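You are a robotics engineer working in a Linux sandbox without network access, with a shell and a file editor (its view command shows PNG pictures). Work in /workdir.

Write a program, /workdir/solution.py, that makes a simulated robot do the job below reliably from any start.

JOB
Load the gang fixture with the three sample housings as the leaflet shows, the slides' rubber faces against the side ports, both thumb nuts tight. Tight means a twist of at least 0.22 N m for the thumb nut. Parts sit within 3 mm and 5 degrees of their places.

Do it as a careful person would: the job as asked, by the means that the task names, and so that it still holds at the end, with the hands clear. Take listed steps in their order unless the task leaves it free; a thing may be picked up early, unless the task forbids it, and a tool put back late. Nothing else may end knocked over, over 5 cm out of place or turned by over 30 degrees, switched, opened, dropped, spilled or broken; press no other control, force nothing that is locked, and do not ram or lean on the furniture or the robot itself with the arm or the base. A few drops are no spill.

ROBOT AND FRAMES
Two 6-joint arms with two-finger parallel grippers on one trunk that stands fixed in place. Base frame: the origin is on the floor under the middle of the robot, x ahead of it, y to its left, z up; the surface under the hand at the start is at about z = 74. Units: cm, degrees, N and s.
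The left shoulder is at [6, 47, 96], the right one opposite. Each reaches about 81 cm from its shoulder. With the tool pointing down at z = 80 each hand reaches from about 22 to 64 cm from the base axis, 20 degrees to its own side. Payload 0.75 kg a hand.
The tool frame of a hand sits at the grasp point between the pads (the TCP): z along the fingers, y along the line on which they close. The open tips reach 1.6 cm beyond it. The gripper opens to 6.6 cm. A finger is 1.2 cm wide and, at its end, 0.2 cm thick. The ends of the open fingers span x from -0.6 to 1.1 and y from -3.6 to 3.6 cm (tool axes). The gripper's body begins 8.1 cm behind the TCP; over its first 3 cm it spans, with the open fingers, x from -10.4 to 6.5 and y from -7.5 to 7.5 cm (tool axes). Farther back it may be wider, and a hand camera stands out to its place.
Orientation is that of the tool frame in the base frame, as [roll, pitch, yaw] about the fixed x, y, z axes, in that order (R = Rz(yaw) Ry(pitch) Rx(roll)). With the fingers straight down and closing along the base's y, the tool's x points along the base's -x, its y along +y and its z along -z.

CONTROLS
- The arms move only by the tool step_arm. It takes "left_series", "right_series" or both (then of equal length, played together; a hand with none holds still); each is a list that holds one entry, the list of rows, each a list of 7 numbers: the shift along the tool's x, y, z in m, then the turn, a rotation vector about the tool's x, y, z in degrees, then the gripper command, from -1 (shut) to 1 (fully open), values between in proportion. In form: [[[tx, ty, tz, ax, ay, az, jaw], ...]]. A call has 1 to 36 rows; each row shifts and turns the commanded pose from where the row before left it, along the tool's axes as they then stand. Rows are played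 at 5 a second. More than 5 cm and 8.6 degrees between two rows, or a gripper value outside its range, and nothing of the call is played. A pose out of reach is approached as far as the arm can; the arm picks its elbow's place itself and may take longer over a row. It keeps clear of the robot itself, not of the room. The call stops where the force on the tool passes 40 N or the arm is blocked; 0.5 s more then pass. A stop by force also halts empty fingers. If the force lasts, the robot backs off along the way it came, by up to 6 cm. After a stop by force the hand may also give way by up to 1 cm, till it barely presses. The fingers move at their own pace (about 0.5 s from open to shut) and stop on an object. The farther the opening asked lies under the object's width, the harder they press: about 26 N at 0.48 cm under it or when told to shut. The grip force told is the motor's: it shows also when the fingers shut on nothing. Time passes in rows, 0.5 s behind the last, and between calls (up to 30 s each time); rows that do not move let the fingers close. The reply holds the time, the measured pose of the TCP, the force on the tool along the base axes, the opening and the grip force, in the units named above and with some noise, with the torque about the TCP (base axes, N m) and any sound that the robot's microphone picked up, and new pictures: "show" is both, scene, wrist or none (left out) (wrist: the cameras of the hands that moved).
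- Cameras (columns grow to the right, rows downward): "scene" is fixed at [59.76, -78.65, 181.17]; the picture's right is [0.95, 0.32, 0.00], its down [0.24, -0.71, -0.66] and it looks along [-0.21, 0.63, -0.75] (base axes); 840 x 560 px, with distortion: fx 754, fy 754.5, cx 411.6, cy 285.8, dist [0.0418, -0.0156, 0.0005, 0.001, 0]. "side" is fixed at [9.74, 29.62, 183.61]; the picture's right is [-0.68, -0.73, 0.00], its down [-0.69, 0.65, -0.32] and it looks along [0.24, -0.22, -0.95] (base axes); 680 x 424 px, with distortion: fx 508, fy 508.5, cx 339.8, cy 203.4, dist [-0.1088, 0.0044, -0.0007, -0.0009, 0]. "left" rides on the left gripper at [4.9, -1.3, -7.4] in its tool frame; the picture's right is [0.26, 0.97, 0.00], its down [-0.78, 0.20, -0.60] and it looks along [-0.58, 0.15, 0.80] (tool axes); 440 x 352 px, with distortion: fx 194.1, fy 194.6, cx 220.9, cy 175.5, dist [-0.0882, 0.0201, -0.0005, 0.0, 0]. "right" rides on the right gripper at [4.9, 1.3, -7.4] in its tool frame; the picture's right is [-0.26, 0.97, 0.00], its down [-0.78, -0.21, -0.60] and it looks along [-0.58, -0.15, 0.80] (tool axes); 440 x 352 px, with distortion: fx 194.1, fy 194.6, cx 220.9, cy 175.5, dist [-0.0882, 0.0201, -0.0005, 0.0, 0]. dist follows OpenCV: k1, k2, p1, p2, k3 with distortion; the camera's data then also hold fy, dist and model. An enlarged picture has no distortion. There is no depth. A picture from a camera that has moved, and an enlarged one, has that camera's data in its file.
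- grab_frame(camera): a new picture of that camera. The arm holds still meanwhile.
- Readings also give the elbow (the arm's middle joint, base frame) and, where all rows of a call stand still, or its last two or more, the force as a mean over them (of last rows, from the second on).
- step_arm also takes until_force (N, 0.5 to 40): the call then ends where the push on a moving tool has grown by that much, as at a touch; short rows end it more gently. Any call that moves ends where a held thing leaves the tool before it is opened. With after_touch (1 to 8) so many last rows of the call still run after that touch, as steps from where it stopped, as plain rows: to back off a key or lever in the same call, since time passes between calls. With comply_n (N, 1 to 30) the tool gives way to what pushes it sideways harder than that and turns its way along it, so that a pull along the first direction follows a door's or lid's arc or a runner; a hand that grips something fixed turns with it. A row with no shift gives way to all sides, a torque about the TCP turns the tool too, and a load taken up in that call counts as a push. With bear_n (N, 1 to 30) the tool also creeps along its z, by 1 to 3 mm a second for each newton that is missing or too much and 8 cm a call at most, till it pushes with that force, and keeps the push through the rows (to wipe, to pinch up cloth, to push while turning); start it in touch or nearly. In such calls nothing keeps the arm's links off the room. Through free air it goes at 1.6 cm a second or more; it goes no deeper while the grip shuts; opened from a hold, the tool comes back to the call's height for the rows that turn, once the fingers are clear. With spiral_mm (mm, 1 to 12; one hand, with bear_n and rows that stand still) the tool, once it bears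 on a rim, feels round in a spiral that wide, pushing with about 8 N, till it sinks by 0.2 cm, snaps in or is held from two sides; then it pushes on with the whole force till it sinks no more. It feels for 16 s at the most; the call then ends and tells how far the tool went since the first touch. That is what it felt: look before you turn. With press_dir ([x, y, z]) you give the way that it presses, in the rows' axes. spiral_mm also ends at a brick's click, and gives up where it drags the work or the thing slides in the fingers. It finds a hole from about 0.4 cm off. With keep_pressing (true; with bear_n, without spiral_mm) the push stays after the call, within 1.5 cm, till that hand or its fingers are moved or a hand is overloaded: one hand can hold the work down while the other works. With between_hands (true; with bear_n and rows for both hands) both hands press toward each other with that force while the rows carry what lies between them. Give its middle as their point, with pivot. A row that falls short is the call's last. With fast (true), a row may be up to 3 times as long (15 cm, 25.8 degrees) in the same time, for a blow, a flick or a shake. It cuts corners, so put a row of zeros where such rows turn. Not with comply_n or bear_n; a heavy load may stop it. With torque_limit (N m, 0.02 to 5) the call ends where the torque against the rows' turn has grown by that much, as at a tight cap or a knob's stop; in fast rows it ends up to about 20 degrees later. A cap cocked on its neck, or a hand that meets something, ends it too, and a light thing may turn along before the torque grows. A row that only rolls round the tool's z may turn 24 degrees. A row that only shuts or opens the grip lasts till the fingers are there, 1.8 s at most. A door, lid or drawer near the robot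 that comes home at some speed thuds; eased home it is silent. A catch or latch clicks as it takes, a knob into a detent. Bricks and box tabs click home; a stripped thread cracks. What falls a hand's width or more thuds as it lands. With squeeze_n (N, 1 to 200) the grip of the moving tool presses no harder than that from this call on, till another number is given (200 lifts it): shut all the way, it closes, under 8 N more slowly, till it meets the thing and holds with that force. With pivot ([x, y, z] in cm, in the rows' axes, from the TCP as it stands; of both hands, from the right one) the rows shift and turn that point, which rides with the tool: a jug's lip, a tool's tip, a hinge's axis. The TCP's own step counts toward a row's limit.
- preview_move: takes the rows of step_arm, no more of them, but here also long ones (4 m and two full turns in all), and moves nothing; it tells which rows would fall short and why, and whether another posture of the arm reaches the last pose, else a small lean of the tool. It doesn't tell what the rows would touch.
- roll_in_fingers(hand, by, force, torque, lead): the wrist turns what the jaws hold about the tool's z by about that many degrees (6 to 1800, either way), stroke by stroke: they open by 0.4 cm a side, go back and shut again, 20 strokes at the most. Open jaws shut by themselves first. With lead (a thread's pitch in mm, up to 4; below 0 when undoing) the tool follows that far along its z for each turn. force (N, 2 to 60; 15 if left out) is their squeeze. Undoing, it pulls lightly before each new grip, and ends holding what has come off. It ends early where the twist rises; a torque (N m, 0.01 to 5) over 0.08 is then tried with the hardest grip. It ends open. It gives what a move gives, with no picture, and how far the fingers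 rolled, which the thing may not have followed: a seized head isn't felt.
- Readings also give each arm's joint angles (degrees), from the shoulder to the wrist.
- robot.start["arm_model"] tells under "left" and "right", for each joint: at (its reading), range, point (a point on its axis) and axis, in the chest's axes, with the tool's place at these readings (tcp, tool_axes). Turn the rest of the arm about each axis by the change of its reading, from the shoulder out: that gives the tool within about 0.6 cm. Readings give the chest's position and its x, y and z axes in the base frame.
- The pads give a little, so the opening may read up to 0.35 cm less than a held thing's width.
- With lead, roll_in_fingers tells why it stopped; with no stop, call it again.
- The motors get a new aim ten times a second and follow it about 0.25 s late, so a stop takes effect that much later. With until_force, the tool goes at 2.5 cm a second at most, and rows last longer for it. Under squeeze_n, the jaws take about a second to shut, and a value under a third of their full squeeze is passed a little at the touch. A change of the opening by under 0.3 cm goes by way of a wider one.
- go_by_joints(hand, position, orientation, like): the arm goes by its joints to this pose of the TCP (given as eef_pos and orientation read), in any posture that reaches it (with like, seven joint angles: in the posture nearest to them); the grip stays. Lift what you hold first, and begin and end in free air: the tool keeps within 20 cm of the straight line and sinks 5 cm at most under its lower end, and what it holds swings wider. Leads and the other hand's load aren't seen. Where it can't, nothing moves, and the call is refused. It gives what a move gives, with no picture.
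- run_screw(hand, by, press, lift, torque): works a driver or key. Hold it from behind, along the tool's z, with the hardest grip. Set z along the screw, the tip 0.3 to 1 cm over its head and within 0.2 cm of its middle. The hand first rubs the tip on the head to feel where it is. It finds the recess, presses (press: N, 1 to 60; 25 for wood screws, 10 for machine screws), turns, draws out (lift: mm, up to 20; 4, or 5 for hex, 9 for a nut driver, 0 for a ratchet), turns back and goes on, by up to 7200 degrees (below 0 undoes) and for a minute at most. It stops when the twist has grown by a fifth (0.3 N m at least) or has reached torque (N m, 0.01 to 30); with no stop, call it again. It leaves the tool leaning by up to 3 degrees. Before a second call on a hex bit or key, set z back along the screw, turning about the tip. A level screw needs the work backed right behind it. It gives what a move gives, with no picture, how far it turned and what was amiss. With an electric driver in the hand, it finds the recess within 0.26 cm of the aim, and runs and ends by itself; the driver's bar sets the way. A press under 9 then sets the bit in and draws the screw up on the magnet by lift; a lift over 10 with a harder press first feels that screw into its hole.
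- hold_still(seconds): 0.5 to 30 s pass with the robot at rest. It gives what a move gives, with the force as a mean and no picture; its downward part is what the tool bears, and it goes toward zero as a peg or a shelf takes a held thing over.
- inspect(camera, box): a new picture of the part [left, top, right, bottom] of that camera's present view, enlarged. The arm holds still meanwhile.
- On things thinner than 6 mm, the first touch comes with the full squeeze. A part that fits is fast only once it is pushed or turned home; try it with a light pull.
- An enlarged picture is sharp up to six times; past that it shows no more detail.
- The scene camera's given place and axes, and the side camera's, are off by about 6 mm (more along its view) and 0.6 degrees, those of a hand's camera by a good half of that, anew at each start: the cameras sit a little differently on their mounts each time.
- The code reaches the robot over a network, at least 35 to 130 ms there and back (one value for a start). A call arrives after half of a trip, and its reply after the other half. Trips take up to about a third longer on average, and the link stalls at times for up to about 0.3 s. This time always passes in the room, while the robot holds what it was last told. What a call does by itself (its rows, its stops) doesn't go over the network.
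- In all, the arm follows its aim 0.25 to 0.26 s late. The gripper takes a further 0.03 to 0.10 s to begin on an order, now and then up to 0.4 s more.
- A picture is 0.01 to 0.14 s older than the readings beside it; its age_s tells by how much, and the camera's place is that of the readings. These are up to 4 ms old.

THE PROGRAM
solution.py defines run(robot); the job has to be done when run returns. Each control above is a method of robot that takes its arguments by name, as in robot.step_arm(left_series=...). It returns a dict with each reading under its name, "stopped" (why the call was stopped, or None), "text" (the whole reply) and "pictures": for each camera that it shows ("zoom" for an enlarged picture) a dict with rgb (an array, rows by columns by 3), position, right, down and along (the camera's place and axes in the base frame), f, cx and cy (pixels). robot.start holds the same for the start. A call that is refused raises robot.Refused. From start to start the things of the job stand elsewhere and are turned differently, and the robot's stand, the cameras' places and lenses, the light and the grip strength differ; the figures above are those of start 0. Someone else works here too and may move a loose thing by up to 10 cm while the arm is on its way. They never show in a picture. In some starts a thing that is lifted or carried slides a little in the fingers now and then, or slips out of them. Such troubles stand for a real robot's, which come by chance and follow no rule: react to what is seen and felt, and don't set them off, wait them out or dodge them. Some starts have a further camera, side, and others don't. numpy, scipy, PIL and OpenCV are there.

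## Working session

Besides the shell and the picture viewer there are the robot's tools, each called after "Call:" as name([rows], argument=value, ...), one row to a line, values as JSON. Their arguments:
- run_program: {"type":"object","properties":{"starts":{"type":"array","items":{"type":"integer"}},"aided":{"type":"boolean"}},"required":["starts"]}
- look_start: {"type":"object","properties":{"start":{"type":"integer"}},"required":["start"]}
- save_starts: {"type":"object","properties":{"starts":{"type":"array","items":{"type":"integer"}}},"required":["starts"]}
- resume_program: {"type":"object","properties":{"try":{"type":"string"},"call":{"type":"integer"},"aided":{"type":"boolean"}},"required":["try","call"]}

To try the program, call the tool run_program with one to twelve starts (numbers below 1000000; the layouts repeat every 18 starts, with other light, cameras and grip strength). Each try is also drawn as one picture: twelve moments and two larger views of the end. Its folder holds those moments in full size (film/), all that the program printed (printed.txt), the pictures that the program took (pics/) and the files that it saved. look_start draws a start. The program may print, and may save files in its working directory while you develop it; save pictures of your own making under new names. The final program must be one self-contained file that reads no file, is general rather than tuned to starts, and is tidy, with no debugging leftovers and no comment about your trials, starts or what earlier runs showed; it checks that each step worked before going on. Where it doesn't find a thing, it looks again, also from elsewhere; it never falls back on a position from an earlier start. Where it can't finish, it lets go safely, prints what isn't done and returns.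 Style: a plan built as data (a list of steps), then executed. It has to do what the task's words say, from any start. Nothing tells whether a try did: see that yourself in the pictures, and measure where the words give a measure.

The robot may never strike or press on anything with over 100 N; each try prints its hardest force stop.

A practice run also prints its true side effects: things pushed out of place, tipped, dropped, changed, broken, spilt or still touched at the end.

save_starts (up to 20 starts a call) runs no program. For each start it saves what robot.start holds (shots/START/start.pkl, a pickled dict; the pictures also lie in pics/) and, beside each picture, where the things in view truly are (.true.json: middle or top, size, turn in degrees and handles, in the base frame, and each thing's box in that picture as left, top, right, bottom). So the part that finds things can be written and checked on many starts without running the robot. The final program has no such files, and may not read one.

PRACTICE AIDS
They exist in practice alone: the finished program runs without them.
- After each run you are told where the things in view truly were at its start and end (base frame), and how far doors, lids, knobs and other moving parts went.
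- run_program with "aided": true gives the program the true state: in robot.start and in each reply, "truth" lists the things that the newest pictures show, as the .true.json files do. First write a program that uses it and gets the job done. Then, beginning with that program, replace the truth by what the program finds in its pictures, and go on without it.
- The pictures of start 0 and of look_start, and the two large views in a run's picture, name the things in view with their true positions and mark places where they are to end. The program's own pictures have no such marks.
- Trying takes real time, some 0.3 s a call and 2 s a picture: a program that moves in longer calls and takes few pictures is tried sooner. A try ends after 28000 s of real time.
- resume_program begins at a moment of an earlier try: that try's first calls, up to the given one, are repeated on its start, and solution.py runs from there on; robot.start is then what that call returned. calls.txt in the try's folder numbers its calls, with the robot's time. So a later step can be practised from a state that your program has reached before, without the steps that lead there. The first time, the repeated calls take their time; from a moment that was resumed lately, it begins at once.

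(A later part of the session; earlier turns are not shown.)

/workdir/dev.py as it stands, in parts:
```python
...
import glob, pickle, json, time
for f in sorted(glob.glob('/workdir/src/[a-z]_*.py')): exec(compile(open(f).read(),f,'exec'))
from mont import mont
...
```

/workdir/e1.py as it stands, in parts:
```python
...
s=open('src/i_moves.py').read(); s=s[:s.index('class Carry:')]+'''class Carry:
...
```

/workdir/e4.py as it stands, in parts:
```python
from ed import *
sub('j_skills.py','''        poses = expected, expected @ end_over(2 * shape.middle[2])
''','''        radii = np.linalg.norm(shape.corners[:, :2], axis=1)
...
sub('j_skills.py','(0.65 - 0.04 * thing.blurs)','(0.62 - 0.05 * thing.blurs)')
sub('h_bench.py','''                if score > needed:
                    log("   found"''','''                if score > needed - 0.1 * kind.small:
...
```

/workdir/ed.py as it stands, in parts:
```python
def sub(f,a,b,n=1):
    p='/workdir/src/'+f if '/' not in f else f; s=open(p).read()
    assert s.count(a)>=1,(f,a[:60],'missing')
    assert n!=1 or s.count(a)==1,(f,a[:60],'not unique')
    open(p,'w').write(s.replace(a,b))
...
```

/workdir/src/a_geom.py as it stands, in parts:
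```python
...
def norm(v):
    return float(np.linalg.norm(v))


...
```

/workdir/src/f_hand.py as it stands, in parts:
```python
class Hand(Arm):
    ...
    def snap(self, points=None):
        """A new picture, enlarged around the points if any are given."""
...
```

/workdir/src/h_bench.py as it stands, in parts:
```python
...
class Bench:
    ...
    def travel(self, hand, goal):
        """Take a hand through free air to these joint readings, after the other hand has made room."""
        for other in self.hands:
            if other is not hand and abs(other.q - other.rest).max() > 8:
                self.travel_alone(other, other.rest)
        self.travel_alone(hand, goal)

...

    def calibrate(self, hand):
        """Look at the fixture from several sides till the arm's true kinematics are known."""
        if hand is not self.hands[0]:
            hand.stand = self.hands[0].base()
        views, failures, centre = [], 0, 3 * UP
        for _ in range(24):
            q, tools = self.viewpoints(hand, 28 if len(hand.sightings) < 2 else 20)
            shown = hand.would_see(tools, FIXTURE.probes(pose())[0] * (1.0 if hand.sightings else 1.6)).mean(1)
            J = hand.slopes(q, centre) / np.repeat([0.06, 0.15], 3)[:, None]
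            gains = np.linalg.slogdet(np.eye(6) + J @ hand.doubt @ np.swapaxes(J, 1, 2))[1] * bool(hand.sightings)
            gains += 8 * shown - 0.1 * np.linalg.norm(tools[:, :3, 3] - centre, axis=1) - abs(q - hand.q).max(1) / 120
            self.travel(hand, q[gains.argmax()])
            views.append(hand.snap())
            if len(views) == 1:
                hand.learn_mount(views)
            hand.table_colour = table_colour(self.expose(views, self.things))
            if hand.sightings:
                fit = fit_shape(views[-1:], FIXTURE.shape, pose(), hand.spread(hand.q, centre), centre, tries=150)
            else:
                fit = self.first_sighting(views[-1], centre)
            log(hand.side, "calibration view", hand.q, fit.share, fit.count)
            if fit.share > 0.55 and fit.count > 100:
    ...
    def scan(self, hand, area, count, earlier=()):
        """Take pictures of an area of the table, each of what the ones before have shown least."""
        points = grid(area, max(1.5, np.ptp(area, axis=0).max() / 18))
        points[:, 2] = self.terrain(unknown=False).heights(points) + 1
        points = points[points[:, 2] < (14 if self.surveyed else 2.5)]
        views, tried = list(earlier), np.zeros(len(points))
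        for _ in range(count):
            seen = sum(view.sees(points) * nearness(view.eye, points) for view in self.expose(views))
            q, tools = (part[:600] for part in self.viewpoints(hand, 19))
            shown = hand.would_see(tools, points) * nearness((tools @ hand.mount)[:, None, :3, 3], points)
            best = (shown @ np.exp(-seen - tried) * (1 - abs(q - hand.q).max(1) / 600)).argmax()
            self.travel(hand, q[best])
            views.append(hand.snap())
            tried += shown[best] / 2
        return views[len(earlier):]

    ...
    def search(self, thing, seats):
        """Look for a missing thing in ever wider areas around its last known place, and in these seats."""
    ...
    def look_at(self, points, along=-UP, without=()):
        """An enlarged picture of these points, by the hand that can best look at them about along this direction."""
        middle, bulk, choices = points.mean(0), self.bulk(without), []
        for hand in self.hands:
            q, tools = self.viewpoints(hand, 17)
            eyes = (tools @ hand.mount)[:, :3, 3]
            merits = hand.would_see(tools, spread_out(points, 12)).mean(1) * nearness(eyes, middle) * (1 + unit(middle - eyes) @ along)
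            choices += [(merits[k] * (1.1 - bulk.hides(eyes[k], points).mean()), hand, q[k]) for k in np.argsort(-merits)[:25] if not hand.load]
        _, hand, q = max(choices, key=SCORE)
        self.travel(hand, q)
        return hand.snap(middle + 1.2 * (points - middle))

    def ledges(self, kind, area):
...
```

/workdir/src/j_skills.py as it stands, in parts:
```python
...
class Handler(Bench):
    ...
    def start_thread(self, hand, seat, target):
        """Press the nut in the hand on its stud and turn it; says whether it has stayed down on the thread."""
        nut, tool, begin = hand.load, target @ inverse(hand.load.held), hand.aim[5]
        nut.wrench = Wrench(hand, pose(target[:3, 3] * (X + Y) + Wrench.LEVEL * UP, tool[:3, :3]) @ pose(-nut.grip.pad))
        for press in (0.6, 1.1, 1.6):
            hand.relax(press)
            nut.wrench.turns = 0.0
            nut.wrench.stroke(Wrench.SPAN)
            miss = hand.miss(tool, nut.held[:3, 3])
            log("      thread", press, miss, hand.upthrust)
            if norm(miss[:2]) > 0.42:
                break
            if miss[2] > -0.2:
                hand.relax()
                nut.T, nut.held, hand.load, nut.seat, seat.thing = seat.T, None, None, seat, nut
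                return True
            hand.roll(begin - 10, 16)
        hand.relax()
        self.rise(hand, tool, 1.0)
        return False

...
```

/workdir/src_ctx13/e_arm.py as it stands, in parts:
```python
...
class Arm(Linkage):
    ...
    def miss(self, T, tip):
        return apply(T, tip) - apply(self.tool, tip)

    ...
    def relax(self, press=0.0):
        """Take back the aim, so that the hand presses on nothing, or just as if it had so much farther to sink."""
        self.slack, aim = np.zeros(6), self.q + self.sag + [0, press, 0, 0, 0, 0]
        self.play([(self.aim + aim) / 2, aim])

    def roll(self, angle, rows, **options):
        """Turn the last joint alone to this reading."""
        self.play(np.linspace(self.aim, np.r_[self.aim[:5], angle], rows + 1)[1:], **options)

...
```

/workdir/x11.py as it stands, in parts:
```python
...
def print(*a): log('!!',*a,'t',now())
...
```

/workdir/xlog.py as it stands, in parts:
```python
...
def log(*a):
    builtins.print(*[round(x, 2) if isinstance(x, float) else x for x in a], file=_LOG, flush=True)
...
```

```bash
cd /workdir && cat src/d_find.py && cat t64.py && grep -n "look 18[89]\|look 19" runs/042_start65/log.txt | head
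```

```text
# ---------------------------------------------------------------- finding things by colour and shape

TABLE_EDGE = -25.0
WORK_AREA = np.array([[TABLE_EDGE, -52], [32, 49]])


def grid(area, step):
    """Points on the table, step apart."""
    x, y = np.meshgrid(*(np.arange(low, high, step) for low, high in np.transpose(area)))
    return np.stack([x.ravel(), y.ravel(), np.zeros(x.size)], 1)


def table_colour(views):
    points = grid(WORK_AREA * [0.8, 0.9], 2.0)
    seen = [sample(view.rgb, view.project(points[view.sees(points)])) for view in views if view.sees(points).any()]
    return np.log(np.percentile(np.vstack(seen), 58, axis=0) + 8).astype(np.float32)


class Evidence:
    """Where some pictures show the colour of a kind of thing that rests in a given way."""

    def __init__(self, kind, rest, views):
        self.kind, self.rest, self.views, self.images = kind, rest, views, []
        self.inside, self.beside = kind.probes(rest)
        for view in views:
            image = kind.tint(view.colours(view.hand.table_colour))
            pixels = np.stack(np.meshgrid(*(np.linspace(0, n - 1, n // 6) for n in view.size)), -1)
            ends = view.on_level(pixels, self.inside[:, 2].mean()).reshape(-1, 3)
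            hidden = view.blockers.hides(view.eye, ends).reshape(pixels.shape[:2])
            image[cv2.resize(hidden.astype(np.float32), tuple(view.size)) > 0.2] = np.nan
            self.images.append(np.pad(image, 1, constant_values=np.nan))

    def at(self, points):
        """For each picture, how well these points show the colour; NaN where it doesn't show them."""
        values = []
        for view, image in zip(self.views, self.images):
            pixels = np.clip(view.project(points) + 1.5, 0, view.size + 1).astype(int)
            values.append(image[pixels[..., 1], pixels[..., 0]])
        return np.array(values)

    def cover(self, points):
        values = self.at(points)
        counts = np.isfinite(values).sum(0)
        shares = np.nansum(values, 0) / (counts + 0.01)
        return (shares ** 2.5).sum(-1) / np.sqrt((counts > 0).sum(-1) * points.shape[-2] + 0.01)

    def rate(self, places):
        """How well the colour fills the thing at these places, less how much of it lies beside."""
        spill = np.nan_to_num(np.fmin.reduce(self.at(apply_each(places, self.beside))))
        return self.cover(apply_each(places, self.inside)) - spill.mean(-1)

    def search(self, area, count):
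        """The best few distinct poses in which the thing could rest within the area, with their ratings."""
        kind, random = self.kind, np.random.default_rng(0)
        step, widest = min(0.45 + 0.06 * kind.size, 1.5), (20 if kind is LEAFLET else 180)
        seeds = grid(area, step)
        covers = self.cover(seeds[:, None] + self.inside[:10] * UP)
        seeds = seeds[covers > max(0.1, np.sort(covers)[-500:][0])]
        turning = len(kind.symmetries) < 3 or abs(self.rest[2, 2]) < 0.9
        turn_step = (10 if kind.size > 20 else 20 if kind.size > 5 else 45) * turning
        places = pose(seeds[:, None], rot_z(np.arange(-widest, widest, turn_step) if turning else [0.0])).reshape(-1, 4, 4)
        ratings = np.concatenate([[]] + [self.rate(places[k:k + 1000]) for k in range(0, len(places), 1000)])
        found = []
        while len(found) < count and ratings.max(initial=0) > 0.1:
            first = T = places[ratings.argmax()]
            for scale in (1, 0.7, 0.4, 0.2):
                steps = np.vstack([np.zeros(4), scale * random.normal(size=(30, 4))])
                trials = T @ pose(steps[:, :3] * [0.6 * step, 0.6 * step, 0], rot_z(steps[:, 3] * turn_step / 2))
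                rated = self.rate(trials)
                T = trials[rated.argmax()]
            found.append((float(rated.max()), T @ self.rest))
            for near in (first, T):
                alike = abs(places[:, :3, 0] @ near[:3, 0]) > 0.8
                ratings[alike & (np.linalg.norm(places[:, :3, 3] - near[:3, 3], axis=1) < 2.1 * step)] = 0
        return found


def nearness(eye, points):
    return np.minimum(1, 34 / np.linalg.norm(points - eye, axis=-1)) ** 3


def nearest_views(views, points):
    return sorted(views, key=lambda view: -view.f[0] * view.sees(points) @ nearness(view.eye, points))[:4]


def recognise(kind, area, views, others, level=0.0, enough=0.9):
    """A score and the pose for the most convincing thing of a kind that the views show at rest, clear of the others."""
    best, best_score, best_rating = None, 0.0, 0.0
    shift, swing = 0.3 + 0.025 * kind.size, 3 + 3 * (kind.size < 20) + 8 * kind.small
    for rest in shifted(np.array(kind.rests), level * UP):
        evidence, upright = Evidence(kind, rest, views), rest[2, 2] > 0.99
        grounded = kind.small and not (upright and kind in HOLDERS)
        for rating, rough in evidence.search(area, 8 if kind.size < 40 else 14):
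            if rating < best_rating - 0.1:
                break
            near = nearest_views(views, apply(rough @ inverse(rest), evidence.inside))
            for flip in (0, 180) if kind is HOUSING or abs(rest[2, 2]) < 0.5 else (0,):
                start = twisted(rough, np.r_[0, 0, 0, 0, 0, flip], apply(rough, kind.shape.middle))
                fit = fit_shape(near, kind.shape, start, [shift, shift, 0.12 if grounded else 0.3, 0.4, 0.4, swing], tries=100)
                place = fit.T @ inverse(rest)
                rating, convincing = float(evidence.rate(place[None])[0]), fit.share > 0.55 and fit.count > 20
                score = fit.share + 0.3 * (rating - (not convincing) - grounded * max(abs(place[2, 3]) - 0.15, 0))
                score -= 0.06 * (kind.small and not upright)
                inside = apply(place, evidence.inside)
                clear = (others.gaps(inside, 1) < 0).mean() < 0.15
                borne = not level or (others.gaps(inside * (X + Y) + (level - 0.3) * UP, 1) < 0).mean() > 0.15
                if score > 0.7 and clear: log("   candidate", kind.name, fit.T[:3, 3], round(fit.T[2, 2]), round(heading(fit.T[:, 0])), rating, fit.share, fit.count, score, borne)
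                if clear and borne and score > best_score:
                    flat = pose(place[:3, 3] * [1, 1, place[2, 3] > 0 and not grounded], rot_z(heading(place[:, 0])))
                    best, best_score, best_rating = flat @ rest, score, rating * convincing
        if best_score > enough:
            break
    return best_score, best


def judge(kind, T, views):
    """A score and the fitted pose for a thing that lies about as in pose T."""
    views = nearest_views(views, apply(T, kind.shape.corners))
    fit = fit_shape(views, kind.shape, T, [0.25, 0.25, 0.3, 3, 3, 3], tries=100)
    rating = float(Evidence(kind, fit.T, views).rate(pose()[None])[0])
    log("   judge", kind.name, fit.T[:3, 3], rating, fit.share, fit.count)
    return fit.share + 0.3 * rating - 0.3 * (fit.count < 20 or rating < 0.1), fit.T


def recognise_aslant(kind, T, views):
    """A score and the pose for a thing that leans on something, somewhere about the pose T."""
    near, middle = nearest_views(views, apply(T, kind.shape.corners)), apply(T, kind.shape.middle)
    return judge(kind, hunt_shape(near, kind.shape, T, np.diag([0.4, 0.4, 0.6, 90, 90, 50]), middle).T, views)


RUBBER = 1.2 * circle(8) @ rot_y(90) + [-0.66, 0, 7]


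def rubber_shown(T, views):
    """From -1 (red) to 1 (black): what the views show where a slide in this pose has its rubber."""
    spot, votes = apply(T, RUBBER), [0.0]
    for view in views:
        seen = view.sees(spot) & (unit(spot - view.eye) @ T[:3, 0] > 0.25)
        if seen.any():
            colours = view.colours(view.hand.table_colour)
            votes += list(sample(NUT.tint(colours) - SLIDE.tint(colours), view.project(spot[seen])).ravel())
    return float(np.mean(votes))
from dev import *
import sys
run=sys.argv[1]; nums=list(map(int,sys.argv[2:]))
S=load(f'runs/{run}/state.pkl'); print({k:np.exp(d['table_colour'])-8 for k,d in S['hands'].items()})
F=open(f'runs/{run}/views.pkl','rb'); ims=[]
while len(ims)<len(nums):
    d=pickle.load(F)
    if d['number'] in nums: im=cv2.imdecode(d['jpg'],1)[...,::-1].copy(); cv2.putText(im,f"{d['number']} {d['side']}",(5,20),0,.7,(0,255,255),2); ims.append(im)
while len(ims)%3: ims.append(0*ims[0])
cv2.imwrite('tmp/show.png',np.vstack([np.hstack(ims[i:i+3]) for i in range(0,len(ims),3)]))
851:      look 188 nut 0 [-0.13  0.15  0.02  0.   -0.06  0.04] 0.8 185 6.31
852:      look 189 fixture 0 [-0.01  0.08  0.08  0.05  0.01 -0.08] 0.92 201 0.99
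```

```bash
cd /workdir && python3 t64.py 042_start65 190 191 192 193 194 195 196 197 198 199 200 201 >/dev/null; ls tmp/*.png | head
```

```text
tmp/a.png
tmp/b.png
tmp/c.png
tmp/o.png
tmp/show.pngTraceback (most recent call last):
  File "/workdir/t64.py", line 10, in <module>
    cv2.imwrite('tmp/show.png',np.vstack([np.hstack(ims[i:i+3]) for i in range(0,len(ims),3)]))
                                          ~~~~~~~~~^^^^^^^^^^^^
    return _nx.concatenate(arrs, 1, dtype=dtype, casting=casting)
           ~~~~~~~~~~~~~~~^^^^^^^^^^^^^^^^^^^^^^^^^^^^^^^^^^^^^^^
ValueError: all the input array dimensions except for the concatenation axis must match exactly, but along dimension 0, the array at index 0 has size 352 and the array at index 2 has size 351
```

```bash
cd /workdir && sed -i "s/im=cv2.imdecode(d\['jpg'\],1)\[...,::-1\].copy();/im=cv2.resize(cv2.imdecode(d['jpg'],1)[...,::-1].copy(),(440,352));/" t64.py && python3 t64.py 042_start65 190 191 192 193 194 195 196 197 198
```

```text
{'left': array([126., 128., 126.], dtype=float32), 'right': array([84., 83., 83.], dtype=float32)}
```

View /workdir/tmp/show.png

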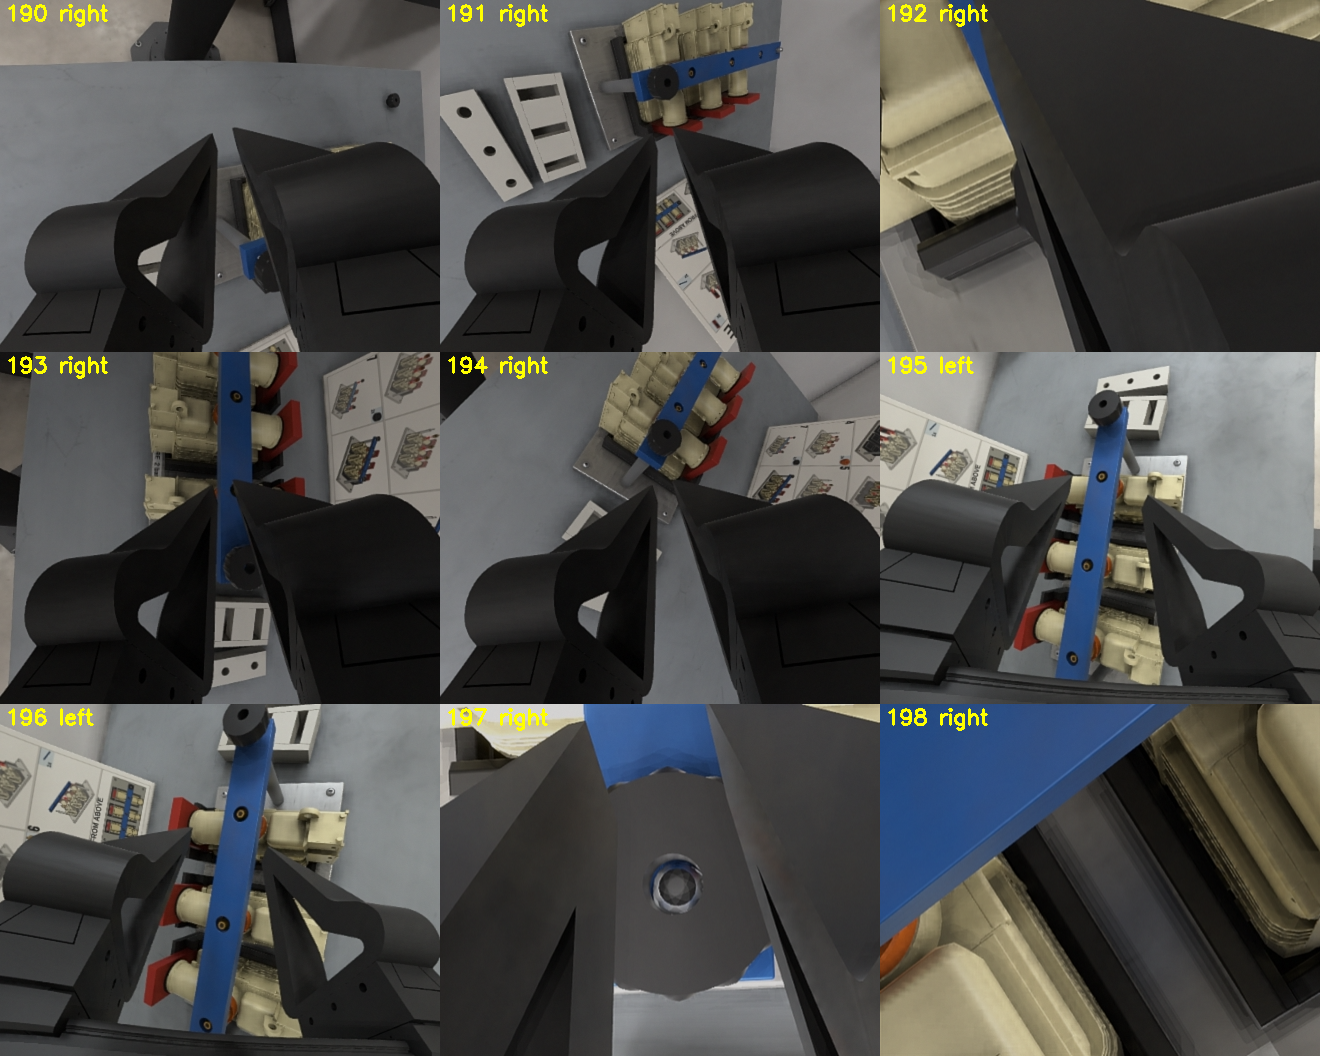

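```bash
cd /workdir && grep -n "product" src/*.py && cat src/e_arm.py src/g_plan.py
```

```text
src/a_geom.py:3:from itertools import product
src/f_hand.py:50:        shifts = product((-0.75, -0.25, 0.25, 0.75), (-0.6, -0.2, 0.2, 0.6), (-0.8, 0, 0.8))


# ---------------------------------------------------------------- the arms

class Trouble(Exception):
    """A step did not go as it should. The weight tells how much that speaks against trying again."""

    def __init__(self, text, weight=1):
        super().__init__(text)
        self.weight = weight


class Linkage:
    """An arm's kinematics. The joints are: swing, shoulder, elbow, forearm roll, wrist pitch, tool roll.

    `stand` is the pose of the robot's base frame. The readings are off from the truth; `errors` holds the
    present estimate of that: six joint offsets, a twist of the arm's base and a twist of its tool.
    """

    UPPER, FORE, HAND, CRANK = 30.594, 30.0, 19.97, 11.31
    LOW = np.array([-120, -1, 22, -150, 16, -170])
    HIGH = np.array([120, 67, 150, 150, 122, 170])
    DOUBT = np.r_[[2.5] * 6, 4, 4, 0.6, 0.3, 0.3, 3, [0.12] * 3, [0.4] * 3]

    def __init__(self, side):
        self.side, self.sign = side, (-1 if side == "left" else 1)
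        self.shoulder = np.array([6.0, -47.0 * self.sign, 96.0])
        self.stand = pose([-50, -8, -74])
        self.errors, self.doubt = np.zeros(18), np.diag(self.DOUBT ** 2)

    def read_pose(self, q):
        """The tool pose that the robot reads at these joint readings."""
        q = np.moveaxis(q, -1, 0)
        swing = rot_z(q[0])
        upper, fore = swing @ rot_y(q[1] + self.CRANK), swing @ rot_y(q[1] + q[2])
        R = fore @ rot_z(q[3]) @ rot_y(q[4]) @ rot_z(q[5])
        return pose(self.shoulder + (self.UPPER * upper + self.FORE * fore + self.HAND * R)[..., 2], R)

    def solve(self, T):
        wrist = T[..., :3, 3] - self.HAND * T[..., :3, 2] - self.shoulder
        span = np.linalg.norm(wrist, axis=-1)
        bend = np.arccos(np.clip((span ** 2 - self.UPPER ** 2 - self.FORE ** 2) / (2 * self.UPPER * self.FORE), -1, 1))
        lean = np.arccos(wrist[..., 2] / span) - np.arctan2(np.sin(bend), self.UPPER / self.FORE + np.cos(bend))
        swing, lean, bend = np.degrees([np.arctan2(wrist[..., 1], wrist[..., 0]), lean, bend])
        M = rot_y(-lean - bend) @ rot_z(-swing) @ T[..., :3, :3]
        hand = np.degrees([np.arctan2(M[..., 1, 2], M[..., 0, 2]), np.arccos(np.clip(M[..., 2, 2], -1, 1)),
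                           np.arctan2(M[..., 2, 1], -M[..., 2, 0])])
        return np.stack([swing, lean - self.CRANK, bend + self.CRANK, *hand], -1)

    def ends(self, errors):
        return self.stand @ twisted(pose(), errors[6:12], self.shoulder), twisted(pose(), errors[12:], np.zeros(3))

    def base(self):
        return shifted(self.stand, self.errors[6:9])

    def keep_elbow_within(self, y):
        """Limit the swing so that the elbow goes no farther to the left than this."""
        room = (y - apply(self.base(), self.shoulder)[1]) / self.UPPER
        if room < 1:
            self.HIGH = np.r_[np.degrees(np.arcsin(room)) - self.errors[0], self.HIGH[1:]]

    def true_pose(self, q, errors=None):
        errors = self.errors if errors is None else errors
        base, tool = self.ends(errors)
        return base @ self.read_pose(q + errors[:6]) @ tool

    def joints(self, T):
        """The joint readings at which the tool truly has these poses, and how many degrees the limits leave."""
        base, tool = self.ends(self.errors)
        q = self.solve(inverse(base) @ T @ inverse(tool)) - self.errors[:6]
        return q, np.minimum(q - self.LOW, self.HIGH - q).min(-1)

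    def slopes(self, q, centre):
        """How each of the errors twists the tool about the centre."""
        D = np.array([self.true_pose(q, self.errors + 0.01 * e) for e in np.eye(18)]) @ inverse(self.true_pose(q))
        twists = np.concatenate([(D @ np.r_[centre, 1])[..., :3] - centre, np.degrees(D[..., [2, 0, 1], [1, 2, 0]])], -1)
        return np.moveaxis(twists, 0, -1) / 0.01


class Arm(Linkage):
    """Moves one arm. Friction gives most joints a dead band, which the aim has to cross before they follow."""

    OPEN = 6.6
    COARSE = np.array([0.16, 0.3, 0.45, 0, 0, 0.35])

    def __init__(self, robot, side):
        super().__init__(side)
        self.robot, self.opening = robot, self.OPEN
        self.sag, self.slack = np.array([0, -0.6, -0.3, 0, 0, 0]), np.zeros(6)
        self.take(robot.start)
        self.lose_step()

    def take(self, reply):
        """Joint readings, sharpened by the finer reading of the tool's place."""
        angles = np.delete(reply[self.side + "_joint angles"], 2) * [self.sign, 1, 1, self.sign, 1, self.sign]
        places = self.read_pose(angles + np.vstack([np.zeros(6), 0.01 * np.eye(6)]))[:, :3, 3]
        J = (places[1:] - places[0]).T / 0.01
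        self.q = angles + J.T @ np.linalg.solve(J @ J.T + 0.02 * np.eye(3), reply[self.side + "_eef_pos"] - places[0])
        self.reply, self.width, self.upthrust = reply, reply[self.side + "_width"], reply[self.side + "_contact_force"][2]

    @property
    def tool(self):
        return self.true_pose(self.q)

    def bands(self, q):
        reach = norm((self.read_pose(q)[:3, 3] - self.shoulder)[:2])
        return np.array([0.26, 0.0135 * reach, 0.36, 0.03, 0.03, 0.2])

    def play(self, aims, **options):
        """Send the aim through these joint readings, one row each."""
        poses, jaw = self.read_pose(np.array(aims)), float(np.clip(self.opening / 3.3 - 1, -1, 1))
        for first in range(0, len(poses), 36):
            rows = []
            for T in poses[first:first + 36]:
                step, self.command = inverse(self.command) @ T, T
                rows.append([*np.r_[step[:3, 3] / 100, turn_of(step[:3, :3])].round(8).tolist(), jaw])
            self.take(self.robot.step_arm(**{self.side + "_series": [rows]}, **options))
            if self.reply["stopped"]:
                self.lose_step()
                raise Trouble(f"the {self.side} arm was stopped: {self.reply['stopped']}")
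        self.aim = aims[-1]

    def lose_step(self):
        """Note that the robot has changed its aim by itself, to about where the arm is."""
        self.aim, self.slack = self.q + self.sag, np.zeros(6)
        self.command, self.in_step = self.read_pose(self.q), False

    def synchronise(self):
        """Set the robot's own aim to a known pose; in free air only."""
        self.aim, self.slack = np.clip(self.q + self.sag, self.LOW, self.HIGH), np.zeros(6)
        self.command = self.read_pose(self.aim)
        angles = Rotation.from_matrix(self.command[:3, :3]).as_euler("xyz", degrees=True)
        self.take(self.robot.go_by_joints(hand=self.side, position=self.command[:3, 3].tolist(), orientation=angles.tolist(),
                                          like=list(self.reply[self.side + "_joint angles"])))
        self.in_step = True

    def paced(self, way, pace):
        """Joint readings along the way, at most pace cm apart, with a gentle start and end."""
        way = np.asarray(way)
        dense = np.vstack([np.linspace(a, b, 12, endpoint=False) for a, b in zip(way, way[1:])] + [way[-1]])
        poses = self.read_pose(dense)
        turns = np.linalg.norm(np.diff(poses[:, :3, :3], axis=0), axis=(1, 2)) * np.degrees(0.5 ** 0.5)
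        rows = np.maximum(np.linalg.norm(np.diff(poses[:, :3, 3], axis=0), axis=1) / pace, turns / min(6.5, 4 * pace))
        rows = np.r_[0, np.cumsum(rows + 1e-9)]
        count = int(rows[-1] + 1) + 2 * (rows[-1] > 0.8)
        speeds = np.minimum(np.minimum(np.arange(count) + 1, count - np.arange(count)) / 2, 1)
        return np.stack([np.interp(np.cumsum(speeds) / speeds.sum() * rows[-1], rows, joint) for joint in dense.T], 1)

    def follow(self, way, pace=3.0, free=True, **options):
        """Move the joints themselves, not only their aim, through these readings."""
        way = np.array([self.q, *way])
        moving = np.ptp(way, axis=0) > 0
        aims, last = [], self.q
        for q in self.paced(way, pace):
            self.slack, last = np.clip(self.slack + (q - last) / 0.15, -1, 1), q
            aims.append(np.where(moving, q + self.sag + self.slack * self.bands(q), self.aim))
        self.play(aims, **options)
        if free:
            self.sag = self.sag + 0.65 * moving * np.clip(way[-1] - self.q, -0.8, 0.8)

    def in_reach(self, T, tip):
        """The pose T, leaned about the tip by the little that may be needed to reach it."""
        point = apply(T, tip)
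        axis = unit(np.cross(T[:3, 2], point - apply(self.base(), self.shoulder)))
        leans = np.arange(0, 4, 0.2)
        poses = np.array([twisted(T, np.r_[0, 0, 0, lean * axis], point) for lean in leans])
        return poses[(np.minimum(self.joints(poses)[1], 0.5) - 0.5 * leans).argmax()]

    def glide(self, T, tip, pace=1.0, **options):
        """Take a point of the tool straight to where it lies in pose T.

        Sticky joints that have little to do are left as they are, and the wrist makes up for them.
        """
        start = self.tool
        twist = twist_between(start, self.in_reach(T, tip), apply(start, tip))
        shares = np.linspace(0, 1, 2 + int(norm(twist[:3])))[1:]
        poses = np.array([twisted(start, share * twist, apply(start, tip)) for share in shares])
        way, spare = self.joints(poses)
        if spare[-1] < -3:
            raise Trouble(f"the {self.side} arm does not reach that far")
        still = abs(way - self.q).max(0) < self.COARSE
        way[:, still] = self.q[still]
        for q, goal in zip(way, poses):
            places = (self.true_pose(q + np.vstack([np.zeros(6), 0.1 * np.eye(6)[3:5]])) @ np.r_[tip, 1])[:, :2]
            J = (places[1:] - places[0]).T / 0.1
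            q[3:5] += J.T @ np.linalg.solve(J @ J.T + 0.002 * np.eye(2), apply(goal, tip)[:2] - places[0])
        self.follow(way, pace, **options)

    def miss(self, T, tip):
        return apply(T, tip) - apply(self.tool, tip)

    def sink(self, T, tip):
        """Glide down to a pose, and go on where the joints stop short of it."""
        for _ in range(3):
            self.glide(T, tip, 0.7)
            short = -self.miss(T, tip)[2]
            if short < 0.17:
                break
            log("      short", short, self.upthrust)
            if short > 0.6 and self.upthrust > 12:
                self.relax()
                raise Trouble(f"the {self.side} hand has met something")

    def relax(self, press=0.0):
        """Take back the aim, so that the hand presses on nothing, or just as if it had so much farther to sink."""
        self.slack, aim = np.zeros(6), self.q + self.sag + [0, press, 0, 0, 0, 0]
        self.play([(self.aim + aim) / 2, aim])

    def roll(self, angle, rows, **options):
        """Turn the last joint alone to this reading."""
        self.play(np.linspace(self.aim, np.r_[self.aim[:5], angle], rows + 1)[1:], **options)

    def set_opening(self, width):
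        self.opening = width
        self.play([self.aim])


# ---------------------------------------------------------------- planning

class Terrain:
    """Height maps of all that stands in the way, widened by about 0.1, 0.7 and 1.9 cm."""

    CELL, LOW, SIZE = 0.2, np.array([-60.0, -66.0]), np.array([520, 690])

    def __init__(self, bulk):
        heights = np.zeros(self.SIZE, np.float32)
        for planes, middle, radius in zip(bulk.planes, bulk.middles, bulk.radii):
            (i, j), (k, m) = self.cells(middle - radius - 0.3), self.cells(middle + radius + 0.3) + 1
            x, y = (self.LOW[axis] + self.CELL * np.arange(*span) for axis, span in enumerate(((i, k), (j, m))))
            top, bottom = np.full((k - i, m - j), np.inf), np.full((k - i, m - j), -np.inf)
            for a, b, c, d in np.unique(planes, axis=0):
                level = (0.1 * np.hypot(a, b) - a * x[:, None] - b * y - d) / (c + 1e-9)
                top, bottom = (np.minimum(top, level), bottom) if c + 1e-9 > 0 else (top, np.maximum(bottom, level))
            heights[i:k, j:m] = np.maximum(heights[i:k, j:m], np.where(top > bottom, top, 0))
        disc = (np.hypot(*np.mgrid[-3:4, -3:4]) < 3.3).astype(np.uint8)
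        self.maps = [heights, cv2.dilate(heights, disc), cv2.dilate(heights, disc, iterations=3)]

    def cells(self, points):
        return np.clip((points[..., :2] - self.LOW) / self.CELL + 0.5, 0, self.SIZE - 1).astype(int)

    def heights(self, points):
        return self.maps[0][tuple(np.moveaxis(self.cells(points), -1, 0))]

    def gaps(self, poses, points, *widenings):
        """For each widening, how high the points are above the terrain at each pose."""
        if poses.size * len(points) > 1e7:
            return np.concatenate([self.gaps(part, points, *widenings) for part in np.array_split(poses, 2)], 1)
        points = apply_each(poses, points)
        cells = self.cells(points) @ [self.SIZE[1], 1]
        return [(points[..., 2] - self.maps[k].ravel()[cells]).min(-1) for k in widenings]

    def crowding(self, tools, shape):
        """A cost for how near the gripper comes to things at these poses; infinite where it touches."""
        costs = np.full(len(tools), np.inf)
        free = self.gaps(tools, shape.corners, 0)[0] > -0.02
        tips, near_tips = self.gaps(tools[free], shape.tips, 0, 1)
        body, near_body = self.gaps(tools[free], shape.body, 1, 2)
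        costs[free] = np.where((tips > -0.02) & (body > 0.45), 0.5 * (near_tips < -0.02) + np.clip(1.5 - near_body, 0, 1.5), np.inf)
        return costs


def grip_costs(hand, kind, grips, poses, rises, terrain):
    """How hard it is to have a thing in the hand at these poses, by pose, symmetry and grip."""
    tools = np.array(poses)[:, None, None] @ kind.symmetries[:, None] @ np.array([grip.T for grip in grips])
    costs, widths = np.full(tools.shape[:3], np.inf), np.array([round(grip.width + PLAY, 1) for grip in grips])
    upright = tools[..., 2, 2] < -0.45
    costs[upright] = reach_costs(hand, tools[upright], np.array(rises)[np.nonzero(upright)[0], None])
    for width in set(widths):
        chosen = np.isfinite(costs) & (widths == width)
        costs[chosen] += terrain.crowding(tools[chosen], gripper(hand.sign, width))
    return costs + [grip.cost / 2 for grip in grips]


def reach_costs(hand, tools, rise):
    """How hard it is for the arm to come straight down to these tool poses."""
    q, spare = hand.joints(tools)
    spare = np.minimum(spare, hand.joints(shifted(tools, rise * UP))[1])
    tilt = np.degrees(np.arccos(np.clip(-tools[..., 2, 2], -1, 1)))
    costs = (tilt / 30) ** 2 + 2.5 * np.exp(-np.maximum(spare, 0) / 7) + (q[..., 3] / 70) ** 2 + (q[..., 5] / 150) ** 2
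    return np.where(spare > 0, costs, np.inf)


def free_places(kind, rest, terrain, count):
    """Some poses in which a thing could be set down on the table for a while."""
    yaws = np.arange(0, 360 / len(kind.symmetries) if rest[2, 2] ** 2 > 0.9 else 360, 15)
    spots = grid([[-22, -40], [12, 41]], 1.5)
    poses = pose(spots[:, None], rot_z(yaws)).reshape(-1, 4, 4) @ rest
    outline = thinned(apply(inverse(rest), apply(rest, kind.surface) * [1, 1, 0]), 1.5)
    order = np.random.default_rng(0).exponential(size=len(poses)) * (1 + (poses[:, 1, 3] / 15) ** 2)
    poses = poses[np.argsort(order)[:30 * count]]
    free = (terrain.gaps(poses, outline, 2)[0] > -0.05) & (apply_each(poses, outline)[..., 0].min(1) > TABLE_EDGE + 1.5)
    return poses[free][:count]


def find_route(hand, goal, terrain):
    """A way in joint space to the goal that arches over all that stands between."""
    start, points = hand.q, hand.outline()
    share = np.linspace(0, 1, 13 + int(abs(goal - start).max() / 1.5))[:, None]
    line, arch = start + (goal - start) * share ** 2 * (3 - 2 * share), 4 * share * (1 - share)
    lifts = np.outer([2, 5, 9, 14, 20, 28, 38], [0, -1, 0, 0, 1, 0])
    detours = np.random.default_rng(0).normal([0, -25, 20, 0, 5, 0], [20, 15, 20, 15, 20, 30], (60, 6))
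    for bends in (lifts, detours):
        ways = np.clip(line + arch * bends[:, None], np.minimum(hand.LOW, line), np.maximum(hand.HIGH, line))
        tight, wide = terrain.gaps(hand.true_pose(ways), points, 0, 2)
        free = (tight >= np.minimum(0.5, tight[:, [0, -1]].min(1, keepdims=True) - 0.05)).all(1)
        costs = (np.clip(2.5 - wide, 0, 2.5) * arch[:, 0]).mean(1) * 150 + np.linalg.norm(bends, axis=1)
        if free.any():
            return ways[np.where(free, costs, np.inf).argmin()][1:]
    raise Trouble(f"no free way for the {hand.side} arm")
```

```bash
cd /workdir && cat > e7.py <<'EOF'
from ed import *
sub('h_bench.py','''            self.travel(hand, q[best])
            views.append(hand.snap())
            tried +=''','''            views.append(self.look_from(hand, q[best]))
            tried +=''')
sub('h_bench.py','''        self.travel(hand, q)
        return hand.snap(middle + 1.2 * (points - middle))
''','''        return self.look_from(hand, q, middle + 1.2 * (points - middle))
''')
sub('h_bench.py','''            self.travel(hand, q[gains.argmax()])
            views.append(hand.snap())
''','''            views.append(self.look_from(hand, q[gains.argmax()]))
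''')
sub('h_bench.py','''    def calibrate(self, hand):
''','''    def look_from(self, hand, q, points=None):
        """A picture, past the open fingers of an empty hand, from these joint readings."""
        hand.opening = hand.OPEN
        self.travel(hand, q)
        return hand.snap(points)

    def calibrate(self, hand):
''')
sub('j_skills.py','''            if norm(miss[:2]) > 0.42:
                break
            if miss[2] > -0.2:
                hand.relax()
                nut.T, nut.held, hand.load, nut.seat, seat.thing = seat.T, None, None, seat, nut
                return True
            hand.roll(begin - 10, 16)
''','''            aside = norm(miss[:2]) > 0.42
            if miss[2] > -0.2 and not aside:
                hand.relax()
                nut.T, nut.held, hand.load, nut.seat, seat.thing = seat.T, None, None, seat, nut
                return True
            hand.roll(begin - 10, 16)
            if aside:
                break
''')
EOF
python3 e7.py
cat > t69.py <<'EOF'
import glob,re,numpy as np
num=lambda s:np.array([float(x) for x in s.split()])
for f in sorted(glob.glob('runs/03[49]_start*/log.txt')+glob.glob('runs/04[02]_start*/log.txt')):
    L=open(f).read().split('\n')
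    for i,l in enumerate(L):
        m=re.search(r'!! a (\w+) has left the fingers',l)
        if not m: continue
        kind=m.group(1); carry=[x for x in L[:i] if ' carry ' in x][-1]
        prev=[x for x in L[:i] if not 'TRUTH' in x and not x.startswith('!!')][-1]
        j=i
        while j<len(L) and 'TRUTH' not in L[j]: j+=1
        tr=[]
        while j<len(L) and 'TRUTH' in L[j]: tr.append(L[j]); j+=1
        jd=[x for x in L[i:i+12] if 'judge' in x]
        t=re.search(r'centre \[(.*?)\] believed \[(.*?)\]',tr[0]) if tr else None
        print(f[5:8]+f[14:-8],kind,'last:',prev.strip()[:14],'| drop',jd and re.search(r'\[(.*?)\]',jd[0]).group(1),'| true',t and t.group(1), 'FLOOR' if any('foot -7' in x for x in tr) else '')
EOF
python3 t69.py | sed 's/  */ /g'
```

```text
0341 slide last: insert 0.9 [-0 | drop [] | true 12.2 -5.9 0.6 
03412 housing last: width 3.14 3.0 | drop [] | true 1.9 35.5 2.5 
03414 nipple last: width 2.07 2.2 | drop [] | true -19.2 -22.6 1.1 
0343 bar last: width 3.0 3.0 | drop [] | true -13.8 0.2 0.6 
0345 slide last: width 4.41 4.5 | drop [] | true -20.2 -16.1 5.3 
0345 housing last: width 3.13 3.0 | drop [] | true -12.8 24.9 3.8 
0349 slide last: width 1.12 1.2 | drop [] | true -21.9 -3.8 5.3 
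03911 housing last: width 3.14 3.0 | drop [] | true -6.9 22.5 5.2 
03914 nipple last: width 2.07 2.2 | drop [] | true -17.5 -32.8 1.1 
0393 housing last: width 3.15 3.0 | drop [] | true 4.3 22.8 5.2 
0393 nipple last: width 2.06 2.2 | drop [] | true 8.1 -23.9 1.8 
0395 housing last: width 3.11 3.0 | drop [] | true 0.5 33.8 5.2 
0395 slide last: width 1.14 1.2 | drop [] | true 4. -24.1 5.9 
0397 housing last: width 3.11 3.0 | drop [] | true 2.1 22.6 2.9 
0397 housing last: width 3.15 3.0 | drop [] | true -3.6 35. 2.5 
04037 bar last: look 139 bar 1 | drop -0.96 -0.13 22.06 | true -1.2 0. 14.2 
04037 bar last: width 2.99 3.0 | drop -1.56 1.14 21.18 | true -4.5 0. 12.2 
04040 slide last: width 1.2 1.2 | drop -8.1 -24.52 5.87 | true -8.1 -24.4 5.9 
04040 nipple last: width 2.07 2.2 | drop -9.92 -34.26 8.66 | true -20.2 -42.2 1.1 
04042 nipple last: width 2.07 2.2 | drop [] | true 18.3 -2.4 1.1 
04045 slide last: width 1.13 1.2 | drop [] | true -6.5 -24.5 5.9 
04045 housing last: width 3.13 3.0 | drop -6.96 40.43 20.47 | true 0.4 37.5 2.5 
04049 nipple last: width 0.84 1.0 | drop [] | true 14.3 -2.2 1.1 
04049 housing last: width 3.12 3.0 | drop [] | true -0.9 22.2 5.2 
04049 housing last: width 3.12 3.0 | drop -5.45 20.17 18.99 | true -9. 25.3 2.8 
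04049 housing last: width 3.13 3.0 | drop -0.48 40.21 15.04 | true -4.7 46.6 5.1 
04255 nipple last: width 2.06 2.2 | drop -13.56 -1.83 16.85 | true 3.8 -20. 1.1 FLOOR
04263 slide last: width 4.32 4.5 | drop [] | true -6.4 -24.4 5.9 
04265 housing last: width 3.13 3.0 | drop -2.42 19.49 19.07 | true -11.4 23.8 2.9 
04265 sleeve last: width 2.61 2.8 | drop 4.72 -14.04 19.23 | true -1.1 0. 10.3 
04265 nipple last: width 2.07 2.2 | drop -19.79 -22.97 4.08 | true -21.2 -21.8 1.1 
04265 bar last: width 2.96 3.0 | drop [] | true -16.6 6.8 0.6 
04265 nut last: thread 0.6 [-0 | drop -0.4 -15.11 20.13 | true -1. -15.5 15.4 
04268 bar last: width 2.94 3.0 | drop [] | true -14.3 -2.1 0.6 
```

```bash
cd /workdir && cat > final.py <<'EOF'
"""src/*.py without the development logging -> solution.py"""
import glob,re,ast,sys,collections
text=''.join(open(f).read() for f in sorted(glob.glob('/workdir/src/[a-z]_*.py')))
lines=[l for l in text.split('\n') if not re.match(r'\s*(if .*: )?log\(|\s*view\.fitted = ',l)]
text='\n'.join(lines)
tree=ast.parse(text)
names=collections.Counter(re.findall(r'[A-Za-z_]\w*',text))
for n in ast.walk(tree):
    defs=[]
    if isinstance(n,(ast.FunctionDef,ast.ClassDef)): defs=[n.name]
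    elif isinstance(n,ast.Name) and isinstance(n.ctx,ast.Store): defs=[n.id]
    elif isinstance(n,ast.Attribute) and isinstance(n.ctx,ast.Store): defs=[n.attr]
    elif isinstance(n,ast.alias): defs=[n.asname or n.name]
    elif isinstance(n,ast.arg): defs=[n.arg]
    for d in defs:
        if names[d]<2 and d not in('run','_','__add__'): print('unused',d,getattr(n,'lineno',''))
for f in ast.walk(tree):
    if isinstance(f,ast.FunctionDef):
        st={n.id for n in ast.walk(f) if isinstance(n,ast.Name) and isinstance(n.ctx,ast.Store)}|{a.arg for a in f.args.args}
        ld={n.id for n in ast.walk(f) if isinstance(n,ast.Name) and isinstance(n.ctx,ast.Load)}
        for d in st-ld-{'_','self'}: print('unused local',f.name,d)
for i,l in enumerate(lines):
    if len(l)>130: print('long',i+1,len(l),l.strip()[:60])
assert 'log(' not in text.replace('np.log(','')
open(sys.argv[1] if len(sys.argv)>1 else '/workdir/solution.py','w').write(text); print(len(lines),'lines')
EOF
python3 final.py tmp/final.py; sed -n 30,125p src/a_geom.py
```

```text
unused wrap 92
unused __str__ 663
long 708 133 for side, x, width in ((1, -6.03, 2.75), (-1, -5.58, 3.7)) f
long 735 134 + [Grip((0, 0), 2.62, 1.0, yaw, tilt, 0.3, 2, loose=True) fo
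long 1229 132 costs[free] = np.where((tips > -0.02) & (body > 0.45), 0.5 *
long 1506 135 merits = hand.would_see(tools, spread_out(points, 12)).mean(
long 1507 144 choices += [(merits[k] * (1.1 - bulk.hides(eyes[k], points).
long 1615 140 rest, apart, outcomes = kind.rests[1] if kind is NIPPLE else
long 1752 134 centre, axes, hunt = apply(tool, thing.grip.pad), np.kron(np
long 1841 134 view = self.close_up(hand, (apply(seat.T, seat.marks)[:, Non
2262 lines
    R = np.zeros(np.shape(angle) + (3, 3))
    R[..., axis, axis] = 1
    R[..., i, i] = R[..., j, j] = np.cos(angle)
    R[..., j, i], R[..., i, j] = np.sin(angle), -np.sin(angle)
    return R


rot_x, rot_y, rot_z = (partial(spin, axis) for axis in range(3))


def pose(position=(0, 0, 0), R=np.eye(3)):
    T = np.zeros(np.broadcast_shapes(np.shape(position)[:-1], np.shape(R)[:-2]) + (4, 4))
    T[..., :3, :3], T[..., :3, 3], T[..., 3, 3] = R, position, 1
    return T


def inverse(T):
    return np.linalg.inv(T)


def apply(T, points):
    return np.asarray(points, float) @ T[:3, :3].T + T[:3, 3]


def apply_each(poses, points):
    return points @ np.swapaxes(poses[..., :3, :3], -1, -2) + poses[..., None, :3, 3]


def shifted(T, shift):
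    return pose(T[..., :3, 3] + shift, T[..., :3, :3])


def twisted(T, twist, centre):
    """T turned about centre by twist[3:] (degrees), then shifted by twist[:3]."""
    R = turn(twist[3:])
    return pose(R @ (T[:3, 3] - centre) + centre + twist[:3], R @ T[:3, :3])


def twist_between(A, B, centre):
    """The twist about centre that takes pose A to pose B."""
    D = B @ inverse(A)
    return np.r_[apply(D, centre) - centre, turn_of(D[:3, :3])]


def circle(count):
    a = np.linspace(0, 2 * np.pi, count, endpoint=False)
    return np.stack([np.cos(a), np.sin(a), 0 * a], 1)


def unit(v):
    v = np.asarray(v, float)
    return v / np.maximum(np.linalg.norm(v, axis=-1, keepdims=True), 1e-9)


def norm(v):
    return float(np.linalg.norm(v))


def heading(v):
    return float(np.degrees(np.arctan2(v[1], v[0])))


def wrap(angle):
    return (angle + 180.0) % 360.0 - 180.0


def angle_between(a, b):
    return float(np.degrees(np.arccos(np.clip(unit(a) @ unit(b), -1, 1))))


def align(a, b):
    """The smallest rotation that takes direction a to direction b."""
    return turn(unit(np.cross(a, b)) * angle_between(a, b))


def both_ways(*angles):
    return sorted({sign * angle for angle in angles for sign in (-1, 1)})


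def within(values, limits, softness):
    """1 for values well within the limits, 0 for those well outside."""
    return np.clip(np.minimum(values - limits[0], limits[1] - values) / softness + 0.5, 0, 1)


def thinned(points, spacing):
    return points[np.unique(np.round(points / spacing), axis=0, return_index=True)[1]]


def spread_out(points, count):
    """So many of the points, each as far as can be from those before it."""
    chosen, apart = [], 99 - np.linalg.norm(points - points.mean(0), axis=1)
    for _ in range(count):
        chosen.append(points[apart.argmax()])
        apart = np.minimum(apart, np.linalg.norm(points - chosen[-1], axis=1))
    return np.array(chosen)
```

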